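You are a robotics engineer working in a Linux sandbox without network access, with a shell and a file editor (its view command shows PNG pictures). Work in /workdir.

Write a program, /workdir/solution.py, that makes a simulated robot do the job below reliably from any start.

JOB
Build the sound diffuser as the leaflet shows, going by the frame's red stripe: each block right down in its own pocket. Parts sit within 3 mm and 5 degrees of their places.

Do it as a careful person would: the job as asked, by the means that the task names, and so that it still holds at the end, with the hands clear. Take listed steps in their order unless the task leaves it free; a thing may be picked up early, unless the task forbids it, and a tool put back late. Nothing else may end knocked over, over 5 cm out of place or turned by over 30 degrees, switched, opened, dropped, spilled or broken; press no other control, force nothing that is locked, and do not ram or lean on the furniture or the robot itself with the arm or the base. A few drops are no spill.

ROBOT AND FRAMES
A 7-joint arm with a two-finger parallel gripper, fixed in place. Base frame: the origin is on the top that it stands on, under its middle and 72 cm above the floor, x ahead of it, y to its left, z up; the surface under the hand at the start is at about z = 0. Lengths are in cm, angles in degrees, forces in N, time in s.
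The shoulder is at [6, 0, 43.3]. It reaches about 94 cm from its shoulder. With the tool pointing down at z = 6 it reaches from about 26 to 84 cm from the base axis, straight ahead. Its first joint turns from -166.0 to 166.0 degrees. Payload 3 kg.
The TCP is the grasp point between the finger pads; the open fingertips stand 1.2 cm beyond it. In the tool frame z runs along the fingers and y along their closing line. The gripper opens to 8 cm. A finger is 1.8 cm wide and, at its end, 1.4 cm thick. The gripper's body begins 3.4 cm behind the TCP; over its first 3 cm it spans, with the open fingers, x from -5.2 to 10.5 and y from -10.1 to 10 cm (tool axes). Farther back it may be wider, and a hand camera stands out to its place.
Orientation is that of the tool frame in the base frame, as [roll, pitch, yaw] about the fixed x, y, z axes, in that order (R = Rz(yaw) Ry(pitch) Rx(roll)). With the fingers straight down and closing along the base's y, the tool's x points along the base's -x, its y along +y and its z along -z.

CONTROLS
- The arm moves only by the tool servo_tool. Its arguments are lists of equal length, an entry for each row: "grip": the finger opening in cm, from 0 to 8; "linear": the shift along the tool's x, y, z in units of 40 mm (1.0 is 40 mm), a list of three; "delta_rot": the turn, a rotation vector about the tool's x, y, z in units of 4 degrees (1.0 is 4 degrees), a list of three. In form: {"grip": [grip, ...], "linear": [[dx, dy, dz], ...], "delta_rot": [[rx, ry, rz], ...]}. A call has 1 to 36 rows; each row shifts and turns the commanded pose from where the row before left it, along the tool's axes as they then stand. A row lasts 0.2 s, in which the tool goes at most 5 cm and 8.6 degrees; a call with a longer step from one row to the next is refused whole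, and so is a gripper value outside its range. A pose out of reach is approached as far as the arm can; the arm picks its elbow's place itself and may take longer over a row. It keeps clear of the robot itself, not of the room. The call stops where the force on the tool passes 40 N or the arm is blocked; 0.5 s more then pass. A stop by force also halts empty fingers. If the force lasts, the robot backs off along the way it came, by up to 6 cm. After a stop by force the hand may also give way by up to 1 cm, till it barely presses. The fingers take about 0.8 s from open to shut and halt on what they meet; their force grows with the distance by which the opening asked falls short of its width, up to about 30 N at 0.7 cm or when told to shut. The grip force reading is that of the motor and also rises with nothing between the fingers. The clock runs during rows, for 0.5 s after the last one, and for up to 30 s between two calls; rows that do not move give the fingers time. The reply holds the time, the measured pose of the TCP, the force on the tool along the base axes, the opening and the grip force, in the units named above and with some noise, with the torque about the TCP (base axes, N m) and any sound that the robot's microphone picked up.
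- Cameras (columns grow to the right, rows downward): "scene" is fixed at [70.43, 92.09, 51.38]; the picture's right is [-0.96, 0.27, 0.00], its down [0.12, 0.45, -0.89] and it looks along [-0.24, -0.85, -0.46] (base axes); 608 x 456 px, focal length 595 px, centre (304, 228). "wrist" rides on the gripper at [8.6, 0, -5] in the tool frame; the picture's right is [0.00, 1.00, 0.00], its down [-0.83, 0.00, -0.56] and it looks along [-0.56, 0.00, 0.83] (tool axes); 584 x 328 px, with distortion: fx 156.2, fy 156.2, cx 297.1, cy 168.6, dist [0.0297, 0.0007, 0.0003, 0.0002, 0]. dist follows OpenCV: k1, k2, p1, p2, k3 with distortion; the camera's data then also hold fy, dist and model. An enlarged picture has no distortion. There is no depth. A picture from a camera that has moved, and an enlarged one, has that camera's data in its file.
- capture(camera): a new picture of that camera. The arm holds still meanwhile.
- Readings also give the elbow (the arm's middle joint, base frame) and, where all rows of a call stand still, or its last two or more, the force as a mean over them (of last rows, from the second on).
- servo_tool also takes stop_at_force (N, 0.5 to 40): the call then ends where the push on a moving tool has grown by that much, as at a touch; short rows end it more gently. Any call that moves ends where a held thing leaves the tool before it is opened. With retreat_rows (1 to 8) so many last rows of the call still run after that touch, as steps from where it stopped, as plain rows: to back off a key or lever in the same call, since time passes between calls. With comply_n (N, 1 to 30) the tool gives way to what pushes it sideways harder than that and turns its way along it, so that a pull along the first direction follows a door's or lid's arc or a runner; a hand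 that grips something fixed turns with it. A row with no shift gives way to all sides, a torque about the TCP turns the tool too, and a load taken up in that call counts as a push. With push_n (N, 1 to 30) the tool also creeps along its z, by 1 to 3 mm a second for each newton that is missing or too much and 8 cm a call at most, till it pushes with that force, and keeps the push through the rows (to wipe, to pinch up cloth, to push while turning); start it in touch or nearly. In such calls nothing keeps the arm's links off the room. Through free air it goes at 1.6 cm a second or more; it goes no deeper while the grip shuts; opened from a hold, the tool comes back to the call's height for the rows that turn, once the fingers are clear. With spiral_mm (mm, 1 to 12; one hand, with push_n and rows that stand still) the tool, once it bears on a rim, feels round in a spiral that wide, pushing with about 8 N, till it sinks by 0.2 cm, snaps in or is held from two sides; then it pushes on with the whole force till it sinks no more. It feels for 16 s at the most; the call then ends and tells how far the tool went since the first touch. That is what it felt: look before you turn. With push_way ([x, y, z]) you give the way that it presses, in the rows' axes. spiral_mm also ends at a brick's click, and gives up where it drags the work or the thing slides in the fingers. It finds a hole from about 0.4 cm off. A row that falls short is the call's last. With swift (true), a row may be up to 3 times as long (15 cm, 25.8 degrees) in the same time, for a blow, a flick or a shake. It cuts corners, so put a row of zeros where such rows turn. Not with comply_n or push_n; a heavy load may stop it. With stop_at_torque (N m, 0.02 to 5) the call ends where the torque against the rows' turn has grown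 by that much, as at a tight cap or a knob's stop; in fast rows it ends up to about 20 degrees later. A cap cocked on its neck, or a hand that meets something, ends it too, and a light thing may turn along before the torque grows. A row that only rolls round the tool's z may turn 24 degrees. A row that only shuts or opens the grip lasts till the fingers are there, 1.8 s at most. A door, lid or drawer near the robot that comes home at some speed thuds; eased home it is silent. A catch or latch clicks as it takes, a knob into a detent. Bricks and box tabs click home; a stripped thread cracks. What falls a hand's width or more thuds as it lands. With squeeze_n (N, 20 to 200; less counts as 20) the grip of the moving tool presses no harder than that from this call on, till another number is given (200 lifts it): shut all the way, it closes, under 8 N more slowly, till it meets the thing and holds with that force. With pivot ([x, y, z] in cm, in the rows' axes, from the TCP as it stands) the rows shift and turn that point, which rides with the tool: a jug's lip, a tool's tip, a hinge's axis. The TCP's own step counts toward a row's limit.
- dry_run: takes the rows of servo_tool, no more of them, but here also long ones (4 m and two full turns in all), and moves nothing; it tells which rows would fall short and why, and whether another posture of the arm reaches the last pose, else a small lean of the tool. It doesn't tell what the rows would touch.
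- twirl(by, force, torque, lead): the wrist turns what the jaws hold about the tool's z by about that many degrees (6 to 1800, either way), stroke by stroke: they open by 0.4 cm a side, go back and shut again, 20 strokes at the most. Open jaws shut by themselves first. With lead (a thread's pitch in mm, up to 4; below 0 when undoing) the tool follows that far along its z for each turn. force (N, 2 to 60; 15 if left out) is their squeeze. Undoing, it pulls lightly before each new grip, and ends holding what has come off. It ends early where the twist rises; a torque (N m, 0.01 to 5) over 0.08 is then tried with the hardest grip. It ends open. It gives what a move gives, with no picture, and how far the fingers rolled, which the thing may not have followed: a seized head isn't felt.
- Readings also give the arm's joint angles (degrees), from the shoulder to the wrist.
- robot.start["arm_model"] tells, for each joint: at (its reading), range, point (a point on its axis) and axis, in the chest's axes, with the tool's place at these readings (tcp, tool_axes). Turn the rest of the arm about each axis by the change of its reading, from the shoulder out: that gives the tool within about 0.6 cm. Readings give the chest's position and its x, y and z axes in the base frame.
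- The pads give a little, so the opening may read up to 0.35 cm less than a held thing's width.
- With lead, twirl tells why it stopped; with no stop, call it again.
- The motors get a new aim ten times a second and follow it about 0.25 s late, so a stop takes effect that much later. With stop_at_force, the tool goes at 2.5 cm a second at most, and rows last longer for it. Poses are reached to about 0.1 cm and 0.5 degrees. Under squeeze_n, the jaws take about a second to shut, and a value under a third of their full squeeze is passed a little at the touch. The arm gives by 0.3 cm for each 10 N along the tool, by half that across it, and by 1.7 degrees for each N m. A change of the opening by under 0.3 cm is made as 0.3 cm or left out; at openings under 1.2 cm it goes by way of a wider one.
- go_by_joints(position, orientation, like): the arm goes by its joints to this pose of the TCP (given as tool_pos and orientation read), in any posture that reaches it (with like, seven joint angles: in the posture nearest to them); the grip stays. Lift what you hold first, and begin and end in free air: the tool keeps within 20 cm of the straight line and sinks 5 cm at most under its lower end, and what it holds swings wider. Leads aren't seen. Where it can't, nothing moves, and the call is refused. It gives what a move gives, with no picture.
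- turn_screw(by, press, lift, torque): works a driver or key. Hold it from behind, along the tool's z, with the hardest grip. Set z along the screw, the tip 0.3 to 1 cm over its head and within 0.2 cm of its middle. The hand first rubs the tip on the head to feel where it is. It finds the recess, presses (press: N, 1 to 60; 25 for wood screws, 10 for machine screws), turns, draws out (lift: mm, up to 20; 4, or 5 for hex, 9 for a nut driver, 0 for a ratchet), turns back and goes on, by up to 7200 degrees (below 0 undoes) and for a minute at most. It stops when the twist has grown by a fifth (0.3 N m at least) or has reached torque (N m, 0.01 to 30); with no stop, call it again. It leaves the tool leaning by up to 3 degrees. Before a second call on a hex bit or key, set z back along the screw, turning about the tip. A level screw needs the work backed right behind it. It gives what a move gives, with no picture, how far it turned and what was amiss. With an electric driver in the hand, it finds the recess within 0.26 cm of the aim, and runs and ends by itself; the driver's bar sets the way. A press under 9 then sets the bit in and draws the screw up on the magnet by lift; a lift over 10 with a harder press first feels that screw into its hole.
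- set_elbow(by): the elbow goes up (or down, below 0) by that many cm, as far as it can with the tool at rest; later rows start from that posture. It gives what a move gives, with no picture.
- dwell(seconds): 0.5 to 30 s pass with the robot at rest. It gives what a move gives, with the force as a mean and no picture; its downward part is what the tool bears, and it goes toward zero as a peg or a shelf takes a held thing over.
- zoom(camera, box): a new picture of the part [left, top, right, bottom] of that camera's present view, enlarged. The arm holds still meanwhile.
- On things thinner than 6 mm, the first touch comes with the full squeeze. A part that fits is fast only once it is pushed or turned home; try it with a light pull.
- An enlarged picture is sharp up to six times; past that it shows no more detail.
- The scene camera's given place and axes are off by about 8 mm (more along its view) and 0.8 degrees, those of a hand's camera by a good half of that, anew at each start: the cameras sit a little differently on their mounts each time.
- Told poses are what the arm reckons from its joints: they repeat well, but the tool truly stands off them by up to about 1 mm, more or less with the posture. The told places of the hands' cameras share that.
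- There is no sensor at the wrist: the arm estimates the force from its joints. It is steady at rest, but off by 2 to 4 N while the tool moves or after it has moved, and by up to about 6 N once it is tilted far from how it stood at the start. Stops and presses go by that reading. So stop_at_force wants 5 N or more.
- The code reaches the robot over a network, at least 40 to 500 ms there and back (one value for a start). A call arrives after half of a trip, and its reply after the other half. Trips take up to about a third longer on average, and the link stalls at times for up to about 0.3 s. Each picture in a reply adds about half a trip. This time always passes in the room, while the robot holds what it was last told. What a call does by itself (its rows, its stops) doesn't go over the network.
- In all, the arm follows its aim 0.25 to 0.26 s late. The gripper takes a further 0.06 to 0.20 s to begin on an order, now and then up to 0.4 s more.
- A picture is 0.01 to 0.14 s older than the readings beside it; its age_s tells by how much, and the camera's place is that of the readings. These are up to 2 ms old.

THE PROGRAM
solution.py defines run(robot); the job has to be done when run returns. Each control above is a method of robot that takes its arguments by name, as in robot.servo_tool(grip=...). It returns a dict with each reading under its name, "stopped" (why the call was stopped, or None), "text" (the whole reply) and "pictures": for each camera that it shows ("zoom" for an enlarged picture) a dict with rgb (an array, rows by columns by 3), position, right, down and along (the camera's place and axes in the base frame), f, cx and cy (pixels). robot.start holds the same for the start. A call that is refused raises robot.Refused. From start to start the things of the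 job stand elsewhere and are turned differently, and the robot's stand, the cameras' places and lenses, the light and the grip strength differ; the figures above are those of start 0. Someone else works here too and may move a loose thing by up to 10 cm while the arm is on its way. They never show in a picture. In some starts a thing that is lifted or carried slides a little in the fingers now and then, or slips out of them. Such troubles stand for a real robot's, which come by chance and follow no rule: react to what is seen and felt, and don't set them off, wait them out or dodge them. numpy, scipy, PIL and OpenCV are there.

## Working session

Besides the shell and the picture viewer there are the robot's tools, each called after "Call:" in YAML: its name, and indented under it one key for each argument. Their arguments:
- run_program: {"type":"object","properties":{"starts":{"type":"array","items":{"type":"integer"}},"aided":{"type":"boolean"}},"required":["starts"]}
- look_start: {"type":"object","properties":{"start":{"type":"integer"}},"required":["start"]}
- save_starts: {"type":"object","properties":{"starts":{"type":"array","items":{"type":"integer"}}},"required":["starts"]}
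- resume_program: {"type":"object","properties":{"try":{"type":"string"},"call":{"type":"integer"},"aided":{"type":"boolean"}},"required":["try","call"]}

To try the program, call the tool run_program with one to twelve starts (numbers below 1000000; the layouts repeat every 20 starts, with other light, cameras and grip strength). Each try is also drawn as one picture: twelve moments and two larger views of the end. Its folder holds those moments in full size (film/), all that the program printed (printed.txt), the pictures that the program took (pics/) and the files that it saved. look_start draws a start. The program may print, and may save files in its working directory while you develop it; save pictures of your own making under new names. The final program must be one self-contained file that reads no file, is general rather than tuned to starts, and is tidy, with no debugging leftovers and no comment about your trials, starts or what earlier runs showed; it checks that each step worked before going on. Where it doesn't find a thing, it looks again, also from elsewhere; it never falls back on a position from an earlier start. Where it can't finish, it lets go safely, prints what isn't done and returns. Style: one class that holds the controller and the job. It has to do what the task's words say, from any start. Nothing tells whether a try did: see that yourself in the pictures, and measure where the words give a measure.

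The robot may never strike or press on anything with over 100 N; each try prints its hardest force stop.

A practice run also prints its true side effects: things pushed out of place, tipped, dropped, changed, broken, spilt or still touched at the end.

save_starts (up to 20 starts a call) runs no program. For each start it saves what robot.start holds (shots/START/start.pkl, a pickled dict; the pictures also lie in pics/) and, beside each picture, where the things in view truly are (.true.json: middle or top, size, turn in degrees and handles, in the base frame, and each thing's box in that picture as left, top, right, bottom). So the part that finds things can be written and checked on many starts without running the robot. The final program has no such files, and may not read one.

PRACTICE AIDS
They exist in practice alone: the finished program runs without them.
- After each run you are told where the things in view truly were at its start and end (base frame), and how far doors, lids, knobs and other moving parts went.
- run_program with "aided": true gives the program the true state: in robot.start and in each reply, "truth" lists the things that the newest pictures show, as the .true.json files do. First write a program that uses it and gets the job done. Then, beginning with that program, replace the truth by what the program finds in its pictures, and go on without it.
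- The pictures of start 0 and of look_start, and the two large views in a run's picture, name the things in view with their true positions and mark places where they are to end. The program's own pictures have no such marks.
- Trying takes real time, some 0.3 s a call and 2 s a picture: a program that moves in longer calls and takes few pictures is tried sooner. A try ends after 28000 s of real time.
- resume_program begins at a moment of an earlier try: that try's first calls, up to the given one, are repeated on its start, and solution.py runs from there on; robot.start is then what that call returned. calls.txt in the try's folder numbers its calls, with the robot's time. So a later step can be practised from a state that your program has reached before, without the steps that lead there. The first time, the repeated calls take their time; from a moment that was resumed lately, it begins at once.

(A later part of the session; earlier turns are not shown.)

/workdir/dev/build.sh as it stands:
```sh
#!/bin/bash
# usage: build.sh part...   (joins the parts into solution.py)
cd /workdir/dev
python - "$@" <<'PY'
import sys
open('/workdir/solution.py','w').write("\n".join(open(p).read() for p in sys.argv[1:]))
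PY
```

```bash
cd /workdir/dev && ls && cat all.sh && cat p0_head.py p1_motion.py
```

```text
all.sh
build.sh
cols.pkl
common.py
fitframe.py
he2.npy
ik.py
last_good.py
m0.png
m1.png
m2.png
m3.png
mini.py
old_solution.py
p0_head.py
p1_motion.py
p2_frame.py
p3_leaflet.py
p4_blocks.py
p5_job.py
rec.py
show.py
t1.py
t10.py
t2.py
t3.py
t4.py
t5.py
t6.py
t7.py
t8.py
t9.py
t_collect.py
t_drag.py
test_blocks.py
test_drop.py
test_leaf.py
test_plan.py
test_spot.py
tools.py
z.png
z2.png
./build.sh p0_head.py p1_motion.py p2_frame.py p3_leaflet.py p4_blocks.py p5_job.py "$@"
"""Builds the sound diffuser from its leaflet.

Lengths are in cm and angles in degrees. A pose is a 4 x 4 matrix in the base frame, and a box is
a pose with its half sizes. Most helpers take whole stacks of poses.
"""
from dataclasses import dataclass
from itertools import product
from types import SimpleNamespace

import cv2
import numpy as np
from numpy.linalg import inv, norm
from scipy.ndimage import uniform_filter
from scipy.spatial.transform import Rotation

# The blocks, in the order of the leaflet's steps.
HEIGHTS = {"cream": 2.6, "orange": 4.6, "teal": 6.6, "brown": 8.6}
KINDS = list(HEIGHTS)
SIDE, BEVEL = 3.4, 0.1
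OPEN, BLOCK_TOPS = 4.7, 10.0
DEBUG = True
# How the leaflet prints them and an empty pocket, as fractions of its paper's colour.
INKS = {"cream": (0.83, 0.73, 0.53), "orange": (0.76, 0.40, 0.22), "teal": (0.24, 0.48, 0.47),
        "brown": (0.40, 0.27, 0.23), "empty": (0.51, 0.51, 0.52)}
# The tints of the blocks from glare to deep shade, and those of greys and of other colours.
SHADES = {
    "cream": ((-0.03, 0.12, 0.05), (0.02, 0.22, 0.03), (0.11, 0.28, -0.01), (0.13, 0.28, -0.12),
              (0.18, 0.36, -0.2), (0.16, 0.28, -0.29)),
    "orange": ((0.22, 0.35, -0.01), (0.3, 0.34, -0.02), (0.31, 0.46, -0.02), (0.42, 0.42, -0.06),
               (0.52, 0.58, -0.1), (0.62, 0.78, -0.22), (0.66, 0.87, -0.29), (0.63, 0.66, -0.31),
               (0.59, 0.52, -0.38)),
    "teal": ((-0.33, 0.04, -0.03), (-0.55, 0.04, -0.1), (-0.71, -0.12, -0.27), (-0.68, 0.05, -0.27),
             (-0.4, 0.07, -0.35), (-0.25, 0.04, -0.45)),
    "brown": ((0.24, 0.17, -0.12), (0.33, 0.23, -0.15), (0.42, 0.3, -0.26), (0.48, 0.38, -0.33),
              (0.36, 0.2, -0.4), (0.47, 0.05, -0.27), (0.5, -0.2, -0.28), (0.3, 0.14, -0.47)),
    "other": ((0.0, 0.01, 0.0), (0.04, 0.03, -0.1), (0.06, 0.05, -0.2), (0.09, 0.06, -0.3),
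              (0.11, 0.05, -0.4), (0.05, 0.0, -0.5), (-0.05, -0.3, -0.35), (-0.4, -0.6, -0.2),
              (0.2, -0.6, -0.3), (0.7, 0.06, -0.08), (0.95, 0.1, -0.2), (0.2, 0.9, -0.18),
              (-0.6, 0.5, -0.2), (0.27, 0.45, -0.1))}

# The frame. Its origin is the middle of the pockets' floor, and the stripe lies on its -y side.
ROWS, COLUMNS, PITCH = 4, 5, 4.0
FRAME_HALF = np.array([11.19, 9.19])
POCKET_HALF, WALL_TOP, FRAME_TOP = 1.755, 0.85, 1.0
STRIPE = ((-4.0, -9.2), (4.0, -8.0))
TRAY_DEPTH, TABLE_DEPTH = 0.9, 2.1
# The frame, its two pairs of cleats and its tray, as (low, high) corners.
FRAME_BOXES = (((*-FRAME_HALF, -3), (*FRAME_HALF, FRAME_TOP)), ((-12.6, -3.1, -3), (12.6, 3.1, 0)),
               ((-3.1, -10.6, -3), (3.1, 10.6, 0)), ((-38, -11.3, -3), (38, 20.6, -TRAY_DEPTH)))
POCKETS = {(row, column): np.array([(column - 2) * PITCH, (1.5 - row) * PITCH, 0.0])
           for row, column in product(range(ROWS), range(COLUMNS))}
SWEEP = ((27, 3), (-27, 3), (0, -22), (47, 8), (0, 5), (24, -22), (-24, -22), (-42, 8), (45, 25), (-35, 22))

# The arm: its links, and the span from the shoulder to the wrist within which it moves freely.
SHOULDER = np.array([6.0, 0.0, 43.3])
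UPPER_ARM, FOREARM, WRIST_BACK, WRIST_ASIDE = 32.66, 39.28, 20.7, 8.8
SPAN_MIN, SPAN_MAX = 22.6, 71.45
STAND = ((-30, -16, 0), (15.3, 23, 10.3))

# The hand in the tool frame, as (low, high) corners. A finger is given from its pad outward.
FINGER = (((-0.92, 0, -0.8), (0.92, 1.4, 1.2)), ((-1.05, 0, -3.4), (1.05, 2.7, -0.8)))
HAND = (((-2.2, -10.2, -5.6), (2.2, 10.2, -3.4)), ((-3.2, -10.4, -12.6), (3.2, 10.4, -5.6)),
        ((7.0, -1.6, -7.6), (10.5, 1.6, -4.0)), ((3.0, -1.0, -10.0), (7.0, 1.0, -6.2)),
        ((-5.2, -1.8, -8.6), (-2.9, 1.8, -4.2)), ((-4.5, -7.5, -16.0), (7.5, 5.0, -10.5)))
WRIST = (((-4.5, -5.5, -28.0), (13.0, 5.5, -16.3)), ((5.0, 5.5, -24.5), (12.6, 12.5, -16.9)))
CAMERA_AT, CAMERA_LEAN = (8.6, 0.0, -5.05), 34.27


class Unfinished(Exception):
    """The job cannot be taken any further."""


@dataclass(eq=False)
class Block:
    kind: str
    pose: np.ndarray
    half: np.ndarray
    pocket: tuple = None
    in_hand: np.ndarray = None
    parkings: int = 0


def pose(position=(0, 0, 0), rotation=np.eye(3)):
    position, rotation = np.asarray(position, float), np.asarray(rotation, float)
    result = np.zeros(np.broadcast_shapes(position.shape[:-1], rotation.shape[:-2]) + (4, 4))
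    result[..., :3, :3], result[..., :3, 3], result[..., 3, 3] = rotation, position, 1
    return result


def turn(vector):
    """The rotation matrix of a rotation vector."""
    vector = np.asarray(vector, float)
    matrix = Rotation.from_rotvec(vector.reshape(-1, 3), degrees=True).as_matrix()
    return matrix.reshape(vector.shape + (3,))


def turn_about(axis, angle):
    return turn(np.multiply.outer(angle, np.eye(3)[axis]))


def turn_between(a, b):
    """The rotation vector that takes pose a to pose b, in the axes of a."""
    relative = a[..., :3, :3].swapaxes(-1, -2) @ b[..., :3, :3]
    vector = Rotation.from_matrix(relative.reshape(-1, 3, 3)).as_rotvec(degrees=True)
    return vector.reshape(relative.shape[:-1])


def place(frames, points):
    """Points (n x 3) of the given frames, in the frames' parent."""
    return points @ frames[..., :3, :3].swapaxes(-1, -2) + frames[..., None, :3, 3]


def raised(poses, height):
    return pose(np.multiply.outer(height, [0, 0, 1.0])) @ poses


def unit(vectors):
    return vectors / np.maximum(norm(vectors, axis=-1, keepdims=True), 1e-9)


def boxes(corners):
    """Poses and half sizes of boxes that are given by their low and high corners."""
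    corners = np.asarray(corners, float)
    return pose(corners.mean(-2)), (corners[..., 1, :] - corners[..., 0, :]) / 2


def box_corners(half):
    return np.array(list(product((-1, 1), repeat=3))) * half


def block_half(kind):
    return np.array([SIDE, SIDE, HEIGHTS[kind]]) / 2


def lowest(poses, halves):
    """The height of each box's lowest corner."""
    return poses[..., 2, 3] - (abs(poses[..., 2, :3]) * halves).sum(-1)


def box_gaps(poses_a, halves_a, poses_b, halves_b):
    """How far boxes a and b lie apart along their best separating axis (below 0: they overlap)."""
    to_a = poses_a[:, :3, :3].swapaxes(1, 2)
    rotation = to_a @ poses_b[:, :3, :3]
    shift = np.einsum("nij,nj->ni", to_a, poses_b[:, :3, 3] - poses_a[:, :3, 3])
    spread = abs(rotation)
    faces_a = abs(shift) - halves_a - np.einsum("nij,nj->ni", spread, halves_b)
    faces_b = (abs(np.einsum("ni,nij->nj", shift, rotation)) - halves_b
               - np.einsum("ni,nij->nj", halves_a, spread))
    one, two = [1, 2, 0], [2, 0, 1]
    edges = (abs(shift[:, two, None] * rotation[:, one] - shift[:, one, None] * rotation[:, two])
             - halves_a[:, one, None] * spread[:, two] - halves_a[:, two, None] * spread[:, one]
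             - halves_b[:, None, one] * spread[:, :, two] - halves_b[:, None, two] * spread[:, :, one])
    length = np.sqrt(np.maximum(1 - rotation ** 2, 1e-9))
    edges = np.where(length > 0.05, edges / length, -np.inf)
    return np.max([faces_a.max(1), faces_b.max(1), edges.max((1, 2))], axis=0)


def hand_pose(position, heading, lean=0.0):
    """The fingers point down and lean toward the camera's side, which faces the heading."""
    return pose(position, turn_about(2, heading) @ np.diag([1.0, -1, -1]) @ turn_about(1, lean))


def lean_of(poses):
    """The angle between a pose's z axis and the vertical."""
    return np.degrees(np.arccos(np.minimum(abs(poses[..., 2, 2]), 1)))


def posture(tools):
    """The span from the shoulder to the wrist, and the angles of the last two joints."""
    x, y, z = np.einsum("...i,...ij->j...", tools[..., :3, 3] - SHOULDER, tools[..., :3, :3])
    aside, ahead = np.hypot(x, y) - WRIST_ASIDE, z - WRIST_BACK
    span = np.hypot(aside, ahead)
    cosine = (FOREARM ** 2 + span ** 2 - UPPER_ARM ** 2) / (2 * FOREARM * span)
    bend = np.degrees(np.arctan2(aside, ahead) - np.arccos(np.clip(cosine, -1, 1))) - 12.1
    roll = (np.degrees(np.arctan2(y, -x)) + 225) % 360 - 225
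    return span, bend, roll


def reachable(tools):
    span, bend, roll = posture(tools)
    return ((span > SPAN_MIN - 0.2) & (span < SPAN_MAX) & (bend > -24) & (bend < 150)
            & (roll > -192) & (roll < 102))


def kept_off_shoulder(tools):
    """The poses, pushed outward as far as it takes for the elbow not to fold up."""
    tools = tools.copy()
    for _ in range(12):
        lack = np.maximum(SPAN_MIN - posture(tools)[0], 0)
        tools[..., :2, 3] += 1.3 * lack[..., None] * unit(tools[..., :2, 3] - SHOULDER[:2])
    return tools


def line(start, goal, step=3.0):
    """Poses from start to goal. The hand rolls the way round that its last joint allows."""
    headings, swings = [], []
    for tool in (start, goal):
        quaternion = Rotation.from_matrix(np.diag([1.0, -1, -1]) @ tool[:3, :3]).as_quat()
        heading = -2 * np.degrees(np.arctan2(quaternion[2], quaternion[3]))
        bearing = np.degrees(np.arctan2(tool[1, 3], tool[0, 3] - SHOULDER[0]))
        nearest = bearing + 180 - posture(tool)[2]
        headings.append(nearest + (heading - nearest + 180) % 360 - 180)
        swings.append(turn_between(hand_pose((0, 0, 0), heading), tool))
    shift, roll, swing = goal[:3, 3] - start[:3, 3], headings[1] - headings[0], swings[1] - swings[0]
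    count = int(max(norm(shift) / step, (abs(roll) + norm(swing)) / 7.5)) + 1
    share = np.arange(1, count + 1) / count
    upright = hand_pose(start[:3, 3] + np.outer(share, shift), headings[0] + share * roll)
    return upright @ pose(rotation=turn(swings[0] + np.outer(share, swing)))


def sample(image, pixels, outside=0):
    """The image's values at the given (column, row) places."""
    flat = np.clip(pixels.reshape(-1, 2), -1e4, 1e4).astype(np.float32)
    padded = np.concatenate([flat, np.zeros((-len(flat) % 512 + 512, 2), np.float32)])
    values = cv2.remap(image, padded.reshape(-1, 512, 2), None, cv2.INTER_LINEAR,
                       borderMode=cv2.BORDER_CONSTANT, borderValue=[outside] * 4)
    return values.reshape(len(padded), -1)[:len(flat)].reshape(pixels.shape[:-1] + image.shape[2:])


def redness(rgb):
    red, green, blue = np.moveaxis(rgb, -1, 0)
    return np.clip((red - green - 2 * abs(green - blue)) / (red + green + 30), 0, 0.4)


def tint(colours):
    """Colours as fractions of white, in terms that shade changes little: two hues and a brightness."""
    red, green, blue = np.moveaxis(np.log(np.maximum(colours, 0) + 0.04), -1, 0)
    return np.stack([red - green, green - blue, 0.06 * (red + green + blue)], -1)


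def outlines(mask):
    return cv2.findContours(mask, cv2.RETR_EXTERNAL, cv2.CHAIN_APPROX_NONE)[0]


def sharpened(corners, outline):
    """The corners of a quadrangle, anticlockwise in the picture, from lines fitted to its sides."""
    if cv2.contourArea(corners, oriented=True) > 0:
        corners = corners[::-1]
    sides = []
    for start, end in zip(corners, np.roll(corners, -1, axis=0)):
        along, across = ((outline - start) @ np.array([end - start, (end - start)[::-1] * (1, -1)]).T).T
        length = norm(end - start) ** 2
        near = outline[(abs(along / length - 0.5) < 0.45) & (abs(across / length) < 0.15)]
        dx, dy, x, y = cv2.fitLine(np.float32([start, end, *near]), cv2.DIST_HUBER, 0, 0.01, 0.01)[:, 0]
        sides.append((dy, -dx, dx * y - dy * x))
    points = np.cross(np.roll(sides, 1, axis=0), sides)
    return points[:, :2] / np.where(points[:, 2:] == 0, 1e-9, points[:, 2:])


def flat_grid(xs, ys, z=0.0):
    x, y = np.meshgrid(xs, ys)
    return np.stack([x, y, np.full_like(x, z, float)], -1)


def frame_edges():
    """Points on the frame's edges, the way to their darker side, and the wall they belong to."""
    edges = []
    for out, centre in product(np.array([[1, 0, 0], [-1, 0, 0], [0, 1, 0], [0, -1, 0]]), POCKETS.values()):
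        for along in (-0.9, 0.0, 0.9):
            foot = centre + POCKET_HALF * out + along * out[[1, 0, 2]]
            edges += [(foot + (0, 0, WALL_TOP), -out, -out), (foot, out, -out)]
    for axis, sign, share in product((0, 1), (-1, 1), np.linspace(-0.9, 0.9, 30)):
        if abs(share) > 0.42:
            point = np.append(FRAME_HALF * np.roll([sign, share], axis), WALL_TOP + 0.06)
            edges.append((point, sign * np.eye(3)[axis], np.zeros(3)))
    return [np.array(part, float) for part in zip(*edges)]


def block_edges():
    """The edges of the cube from -1 to 1: the way along each, and the normals of its two faces."""
    axes = np.eye(3)
    edges = [(axes[a], first * axes[a - 1], second * axes[a - 2])
             for a, first, second in product(range(3), (-1, 1), (-1, 1))]
    return [np.array(part) for part in zip(*edges)]


def centred(in_hand):
    """A block's pose in the tool frame, once the pads have squared and centred it."""
    pitch = np.degrees(np.arctan2(-in_hand[0, 2], -in_hand[2, 2]))
    return pose(in_hand[:3, 3] * (1, 0, 1), turn_about(1, pitch) @ np.diag([1.0, -1, -1]))


def grips(kind, turning):
    """The tool poses that hold a block near its upper end, and the share of the pads on it.

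    To turn it over, the pads may also sit near one of its sides.
    """
    leans = (0, 10, 20, 30, 37, 45, 53, 60, 75, 90)
    lean, depth, aside = np.array(list(product(
        sorted({*leans, *np.negative(leans)}), (0.0, 0.25, 0.55, 1.2, 2.0, 3.3), (0.0, 0.7, 1.15, 1.55)))).T
    half = block_half(kind)
    tools = hand_pose(np.column_stack([-aside * np.sign(lean), 0 * lean, half[2] - depth]), 0 * lean, lean)
    pads = flat_grid(*[np.linspace(-0.75, 0.75, 6)] * 2).reshape(-1, 3)[:, [0, 2, 1]]
    share = np.clip((half - abs(place(tools, pads))) / 0.3 + 0.5, 0, 1).prod(-1).mean(1)
    palm, palm_half = boxes(HAND[0])
    room = box_gaps(tools @ palm, np.tile(palm_half, (len(tools), 1)),
                    np.tile(np.eye(4), (len(tools), 1, 1)), np.tile(half, (len(tools), 1)))
    keep = (share > 0.48) & (room > 0.4) & (depth <= half[2]) & ((aside == 0) | (abs(lean) >= 30) & turning)
    return tools[keep], share[keep]


QUARTER_TURNS = pose(rotation=turn_about(2, np.arange(4) * 90.0))
SYMMETRIES = np.concatenate([QUARTER_TURNS, QUARTER_TURNS @ pose(rotation=turn_about(0, 180))])
BLOCK_EDGES = block_edges()
MOUNT = pose(CAMERA_AT, turn_about(1, -CAMERA_LEAN) @ turn_about(2, 90))
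FRAME_EDGES = frame_edges()


class DiffuserBuilder:
    """The controller and the job."""

    def __init__(self, robot):
        self.robot = robot
        self.reading = robot.start
        self.opening = 8.0
        self.mount_error = np.eye(4)
        self.reading_error = np.zeros(3)
< truncated lines 362-382 >
...      poses = np.concatenate([self.tool[None], poses])
        shifts = (inv(poses[:-1]) @ poses[1:])[:, :3, 3] / 4
        turns = turn_between(poses[:-1], poses[1:]) / 4
        for first in range(0, len(shifts), 36):
            rows = slice(first, first + 36)
            self.reading = self.robot.servo_tool(
                grip=[self.opening] * len(shifts[rows]), linear=shifts[rows].tolist(),
                delta_rot=turns[rows].tolist(), **options)
            if self.reading["stopped"]:
                return self.reading["stopped"]
        return None

    def set_fingers(self, opening):
        self.opening = float(opening)
        self.follow(self.tool[None])

    def feel_to(self, *goals, force=8, step=0.5):
        """Goes gently through the goals. Tells whether something ended the move."""
        way = np.concatenate([line(start, goal, step) for start, goal in zip((self.tool, *goals), goals)])
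        return bool(self.follow(kept_off_shoulder(np.concatenate([way, way[-1:]])), stop_at_force=force))

    def raise_elbow(self):
        """Brings the elbow back up over the line to the hand, where all joints have room."""
        if abs(self.reading["joint angles"][2]) > 30:
            before = self.tool
            self.reading = self.robot.set_elbow(by=25)
            if DEBUG: print("    elbow", self.reading["joint angles"], (self.tool[:3, 3] - before[:3, 3]).round(2), self.reading["time_s"])
        if abs(self.reading["joint angles"][2]) > 80 and not self.held:
            home = hand_pose((*self.frame[:2, 3] * 0.8, 42), 200)
            way = self.route(home)
            if way is not None and not self.follow(way):
                bearing = np.degrees(np.arctan2(home[1, 3], home[0, 3] - SHOULDER[0]))
                self.reading = self.robot.go_by_joints(
                    position=self.reading["tool_pos"], orientation=self.reading["orientation"],
                    like=[bearing, -10, 0, 135, 0, 55, posture(home)[2]])
                if DEBUG: print("    reposture", self.reading["joint angles"], self.reading["time_s"])

    def fixtures(self):
        """The boxes of all that stays where it is."""
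        parts = [boxes(STAND)]
        if self.frame is not None:
            poses, halves = boxes(FRAME_BOXES)
            parts += zip(self.frame @ poses, halves)
        if self.leaflet is not None:
            parts.append(self.leaflet)
        return parts

    @staticmethod
    def finger_boxes(opening):
        right = np.array(FINGER) + (0, opening / 2, 0)
        left = right * (1, -1, 1)
        left[..., 1] = left[:, ::-1, 1]
        return boxes(np.concatenate([right, left]))

    def hand_boxes(self, tools, opening):
        """The boxes of the fingers, the hand and the wrist for each of the tool poses."""
        fingers, hand, wrist = self.finger_boxes(opening), boxes(HAND), boxes(WRIST)
        rolled = tools @ pose(rotation=turn_about(2, -posture(tools)[2]))
        poses = [tools[:, None] @ fingers[0], tools[:, None] @ hand[0], rolled[:, None] @ wrist[0]]
        return np.concatenate(poses, 1), np.concatenate([fingers[1], hand[1], wrist[1]])

    @staticmethod
    def gaps(parts, things, limit=4.0):
        """The room between each set of moving boxes and each of the things, up to the limit."""
        poses, halves = parts
        result = np.full(poses.shape[:2] + (len(things),), limit)
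        extent = np.einsum("npij,pj->npi", abs(poses[..., :3, :3]), halves)
        for index, (box, half) in enumerate(things):
            apart = abs(poses[..., :3, 3] - box[:3, 3]) - extent - abs(box[:3, :3]) @ half
            near = np.nonzero(apart.max(-1) < limit)
            count = len(near[0])
            if count:
                exact = box_gaps(poses[near], halves[near[1]], np.broadcast_to(box, (count, 4, 4)),
                                 np.broadcast_to(half, (count, 3)))
                result[near + (index,)] = np.minimum(exact, limit)
        return result.min(1)

    def standing_boxes(self, but=None):
        return [(block.pose, block.half) for block in self.blocks
                if block is not but and block is not self.held]

    def room(self, tools, aloft=False):
        """The room that the hand and what it holds have; aloft, also above any block anywhere."""
        poses, halves = self.hand_boxes(tools, max(self.opening, self.reading["width"]))
        if self.held:
            poses = np.concatenate([poses, (tools @ self.held.in_hand)[:, None]], 1)
            halves = np.vstack([halves, self.held.half])
        room = self.gaps((poses, halves), self.fixtures() + self.standing_boxes()).min(1)
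        return np.minimum(room, lowest(poses, halves).min(1) - BLOCK_TOPS) if aloft else room

    def route(self, goal):
        """The lowest free way to the goal: up, across (by a detour if need be) and down."""
        start = self.tool
        ends = np.array([start, goal])
        low = ends[:, 2, 3].max()
        least = min(self.room(ends).min(), 0.3) - 0.15
        for inward, top in product((0, 8, 16), np.arange(low, max(low, 34) + 1, 1.5)):
            up = kept_off_shoulder(line(start, raised(start, top - start[2, 3]), step=2.0))
            down = kept_off_shoulder(line(goal, raised(goal, top - goal[2, 3]), step=2.0))[::-1]
            across = line(up[-1], down[0])
            if inward:
                middle = across[len(across) // 2].copy()
                middle[:2, 3] -= inward * unit(middle[:2, 3] - SHOULDER[:2])
                across = np.concatenate([line(up[-1], middle), line(middle, down[0])])
            across = kept_off_shoulder(across)
            if (self.room(across, aloft=True).min() >= 1.8 and self.room(np.concatenate([up, down])).min() >= least
                    and posture(across)[0].max() < SPAN_MAX + 0.2):
                return np.concatenate([up, up[-1:], across, across[-1:], down[1:], [goal] * 3])
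        return None

    def travel(self, goal):
        """Goes to the goal through free air. Tells whether it got there."""
        if self.frame is not None and self.room(self.tool[None], aloft=True)[0] > 1.5:
            self.raise_elbow()
        for _ in range(3):
            way = self.route(goal)
            if way is None:
                return False
            stopped = self.follow(way)
            if stopped and (self.held or "force" in stopped):
                return False
            if norm(self.tool[:3, 3] - goal[:3, 3]) < 0.5 and norm(turn_between(self.tool, goal)) < 1.5:
                return True
        return False

    # ------------------------------------------------------------------ pictures

    def make_view(self, picture, on_hand=True):
        axes = np.column_stack([picture["right"], picture["down"], picture["along"]])
        told = pose(picture["position"], Rotation.from_matrix(axes).as_matrix())
        rgb = np.asarray(picture["rgb"], np.float32)
        return SimpleNamespace(
            rgb=rgb, log=cv2.GaussianBlur(np.log(rgb + 12), (0, 0), 0.7), told=told, f=picture["f"],
            centre=np.array([picture["cx"], picture["cy"]]) - 0.5, size=np.array(rgb.shape[1::-1]),
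            tool=told @ inv(MOUNT) if on_hand else None, opening=self.reading["width"], colours=None)

    def camera(self, view):
        return view.told if view.tool is None else view.told @ self.mount_error

    def project(self, view, points):
        camera = self.camera(view)
        local = (points - camera[:3, 3]) @ camera[:3, :3]
        pixels = view.centre + view.f * local[..., :2] / np.maximum(local[..., 2:], 1e-3)
        return np.where(local[..., 2:] > 0.5, pixels, -1e4)

    def rays(self, view, pixels):
        local = np.column_stack([(pixels - view.centre) / view.f, np.ones(len(pixels))])
        return unit(local @ self.camera(view)[:3, :3].T)

    def look(self, points=None):
        """A picture from the hand's camera, enlarged round the points if there are any."""
        lens = self.robot.start["pictures"]["wrist"]
        size = np.array(lens["rgb"].shape[1::-1])
        low, high = np.zeros(2), size
        if points is not None:
            local = place(inv(self.tool @ MOUNT @ self.mount_error), points)
            slope = local[:, :2] / np.maximum(local[:, 2:], 1.0)
            slope *= 1 + lens["dist"][0] * (slope ** 2).sum(1, keepdims=True)
            pixels = (lens["cx"], lens["cy"]) + lens["f"] * slope
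            low = np.clip(pixels.min(0), 0, size - 60)
            high = np.clip(pixels.max(0), low + 60, size)
        reply = self.robot.zoom(camera="wrist", box=[int(edge) for edge in (*low, *high)])
        view = self.make_view(reply["pictures"]["zoom"])
        self.reading_error = view.tool[:3, 3] - self.reading["tool_pos"]
        return view

    def in_sight(self, view, points, things=(), margin=0.1):
        """Which of the points lie in the picture and behind neither the hand nor the things."""
        pixels = self.project(view, points)
        seen = ((pixels > 2) & (pixels < view.size - 3)).all(-1)
        things = list(things)
        if view.tool is not None:
            for poses, halves in (self.finger_boxes(view.opening), boxes(HAND[:1])):
                things += zip(view.tool @ poses, halves)
        eye = self.camera(view)[:3, 3]
        for box, half in things:
            origin, way = (eye - box[:3, 3]) @ box[:3, :3], (points - eye) @ box[:3, :3]
            way = np.where(abs(way) < 1e-9, 1e-9, way)
            first, second = (-half - margin - origin) / way, (half + margin - origin) / way
            enter, leave = np.minimum(first, second).max(-1), np.maximum(first, second).min(-1)
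            seen &= ~((enter < leave) & (enter < 1) & (leave > 0))
        return seen

    def viewpoint(self, spot, height, earlier=(), headings=np.arange(0, 360, 30.0), leans=(-20.0, 0.0, 20.0)):
        """A tool pose that shows the spot well, from another side than the earlier ones."""
        ring = [(r * np.cos(a), r * np.sin(a), 1) for r in (0.25, 0.5, 0.75) for a in np.arange(12) * np.pi / 6]
        offset, heading, lean = (np.array(part) for part in zip(*product(ring, headings, leans)))
        tools = hand_pose(spot + height * offset, heading, lean) @ pose(-np.array(CAMERA_AT))
        sight = np.einsum("ni,nij->nj", -offset, (tools @ MOUNT)[:, :3, :3])
        across, down = sight[:, 0] / sight[:, 2], sight[:, 1] / sight[:, 2]
        span, bend, _ = posture(tools)
        good = (reachable(tools) & (span < SPAN_MAX - 1.5) & (bend > 5) & (sight[:, 2] > 0)
                & (abs(across) < 0.65) & (down > -0.5) & (down < 0))
        tools, offset, lean, down = tools[good], offset[good], lean[good], down[good]
        cost = (abs(posture(tools)[2] - posture(self.tool)[2]) / 200 + abs(lean) / 100 + abs(down + 0.25)
                + norm(tools[:, :3, 3] - self.tool[:3, 3], axis=1) / 150
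                + 2 * np.maximum(norm(offset[:, :2], axis=1) - 0.5, 0))
        for eye in earlier:
            cost += 5 * np.maximum(0.65 - norm(unit(offset) - unit(eye - spot), axis=1), 0)
        for index in np.argsort(cost)[:60]:
            if self.room(tools[index][None], aloft=True)[0] > 2.6 and self.route(tools[index]) is not None:
                return tools[index]
        return None

    # ------------------------------------------------------------------ fitting models to edges

    def cross_edges(self, view, points, tangents, outward, reach):
        """Lines of pixels across the edges: their middles, normals, steps and pixels."""
        middle = self.project(view, points)
        along = unit(self.project(view, points + 0.01 * tangents) - middle)
        normal = along[:, ::-1] * (1, -1)
        normal *= np.where(((self.project(view, points + 0.01 * outward) - middle) * normal).sum(1) < 0, -1, 1)[:, None]
        distance = np.median(norm(points - self.camera(view)[:3, 3], axis=1))
        steps = np.arange(-1, 1.001, 1 / np.ceil(2 * max(reach * view.f / distance, 2.0) + 3))
        steps *= (len(steps) - 1) / 4
        pixels = (middle[:, None, None] + normal[:, None, None] * steps[:, None, None]
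                  + along[:, None, None] * np.array([[-1.5], [0], [1.5]]))
        return middle, normal, steps, pixels

    @staticmethod
    def strongest(strength, steps):
        """The place and height of each row's highest peak; no height where it lies at an end."""
        rows, index = np.arange(len(strength)), strength[:, 1:-1].argmax(1) + 1
        before, peak, after = (strength[rows, index + shift] for shift in (-1, 0, 1))
        offset = steps[index] + 0.25 * (before - after) / np.minimum(before - 2 * peak + after, -1e-9)
        return offset, np.where((peak >= before) & (peak >= after), peak, 0)

    def align(self, guess, measure, views, leeway, reaches, calibrate=False):
        """Fits a pose to the edges that measure(view, pose, reach) finds.

        The leeway is how far the guess may be off along and about its own axes. With calibrate,
        the seat of the hand's camera is fitted too. Gives the pose, the share of the edges that
        it explains, and how uncertain it still is.
        """
        scale = np.array([1, 1, 1, *[np.radians(1)] * 3] * 2)
        prior = 1 / (np.array([*leeway, *([0.5] * 6 if calibrate else [1e-5] * 6)]) * scale) ** 2
        fitted, total, agreement, normal_matrix = guess, np.zeros(12), 0.0, np.diag(prior)
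        for reach in reaches:
            found = [measure(view, fitted, reach) for view in views]
            for _ in range(3):
                rows, misses, weights = [], [], []
                for view, (points, pixels, normals, weight) in zip(views, found):
                    to_camera = inv(self.camera(view)) @ fitted
                    local = place(to_camera, points)
                    slope = local[:, :2] / local[:, 2:]
                    pull = np.column_stack([normals, -(normals * slope).sum(1)])
                    own = pull @ to_camera[:3, :3]
                    rows.append(np.hstack([own, np.cross(points, own), -pull, -np.cross(local, pull)]))
                    misses.append(((slope - (pixels - view.centre) / view.f) * normals).sum(1) * local[:, 2])
                    weights.append(weight)
                rows, misses, weights = np.vstack(rows), np.concatenate(misses), np.concatenate(weights)
                agreement = ((weights > 0) & (abs(misses) < 0.1)).sum() / max(len(misses), 8)
                weights = weights / (1 + (3 * misses / reach) ** 2) ** 2 / (0.05 + reach / 4) ** 2
                normal_matrix = (rows.T * weights) @ rows + np.diag(prior)
                step = -np.linalg.solve(normal_matrix, (rows.T * weights) @ misses + prior * total)
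                total += step
                fitted = fitted @ pose(step[:3], turn(np.degrees(step[3:6])))
                if calibrate:
                    self.mount_error = self.mount_error @ pose(step[6:9], turn(np.degrees(step[9:])))
        return fitted, agreement, (np.sqrt(np.diag(inv(normal_matrix))) / scale)[:6]
```

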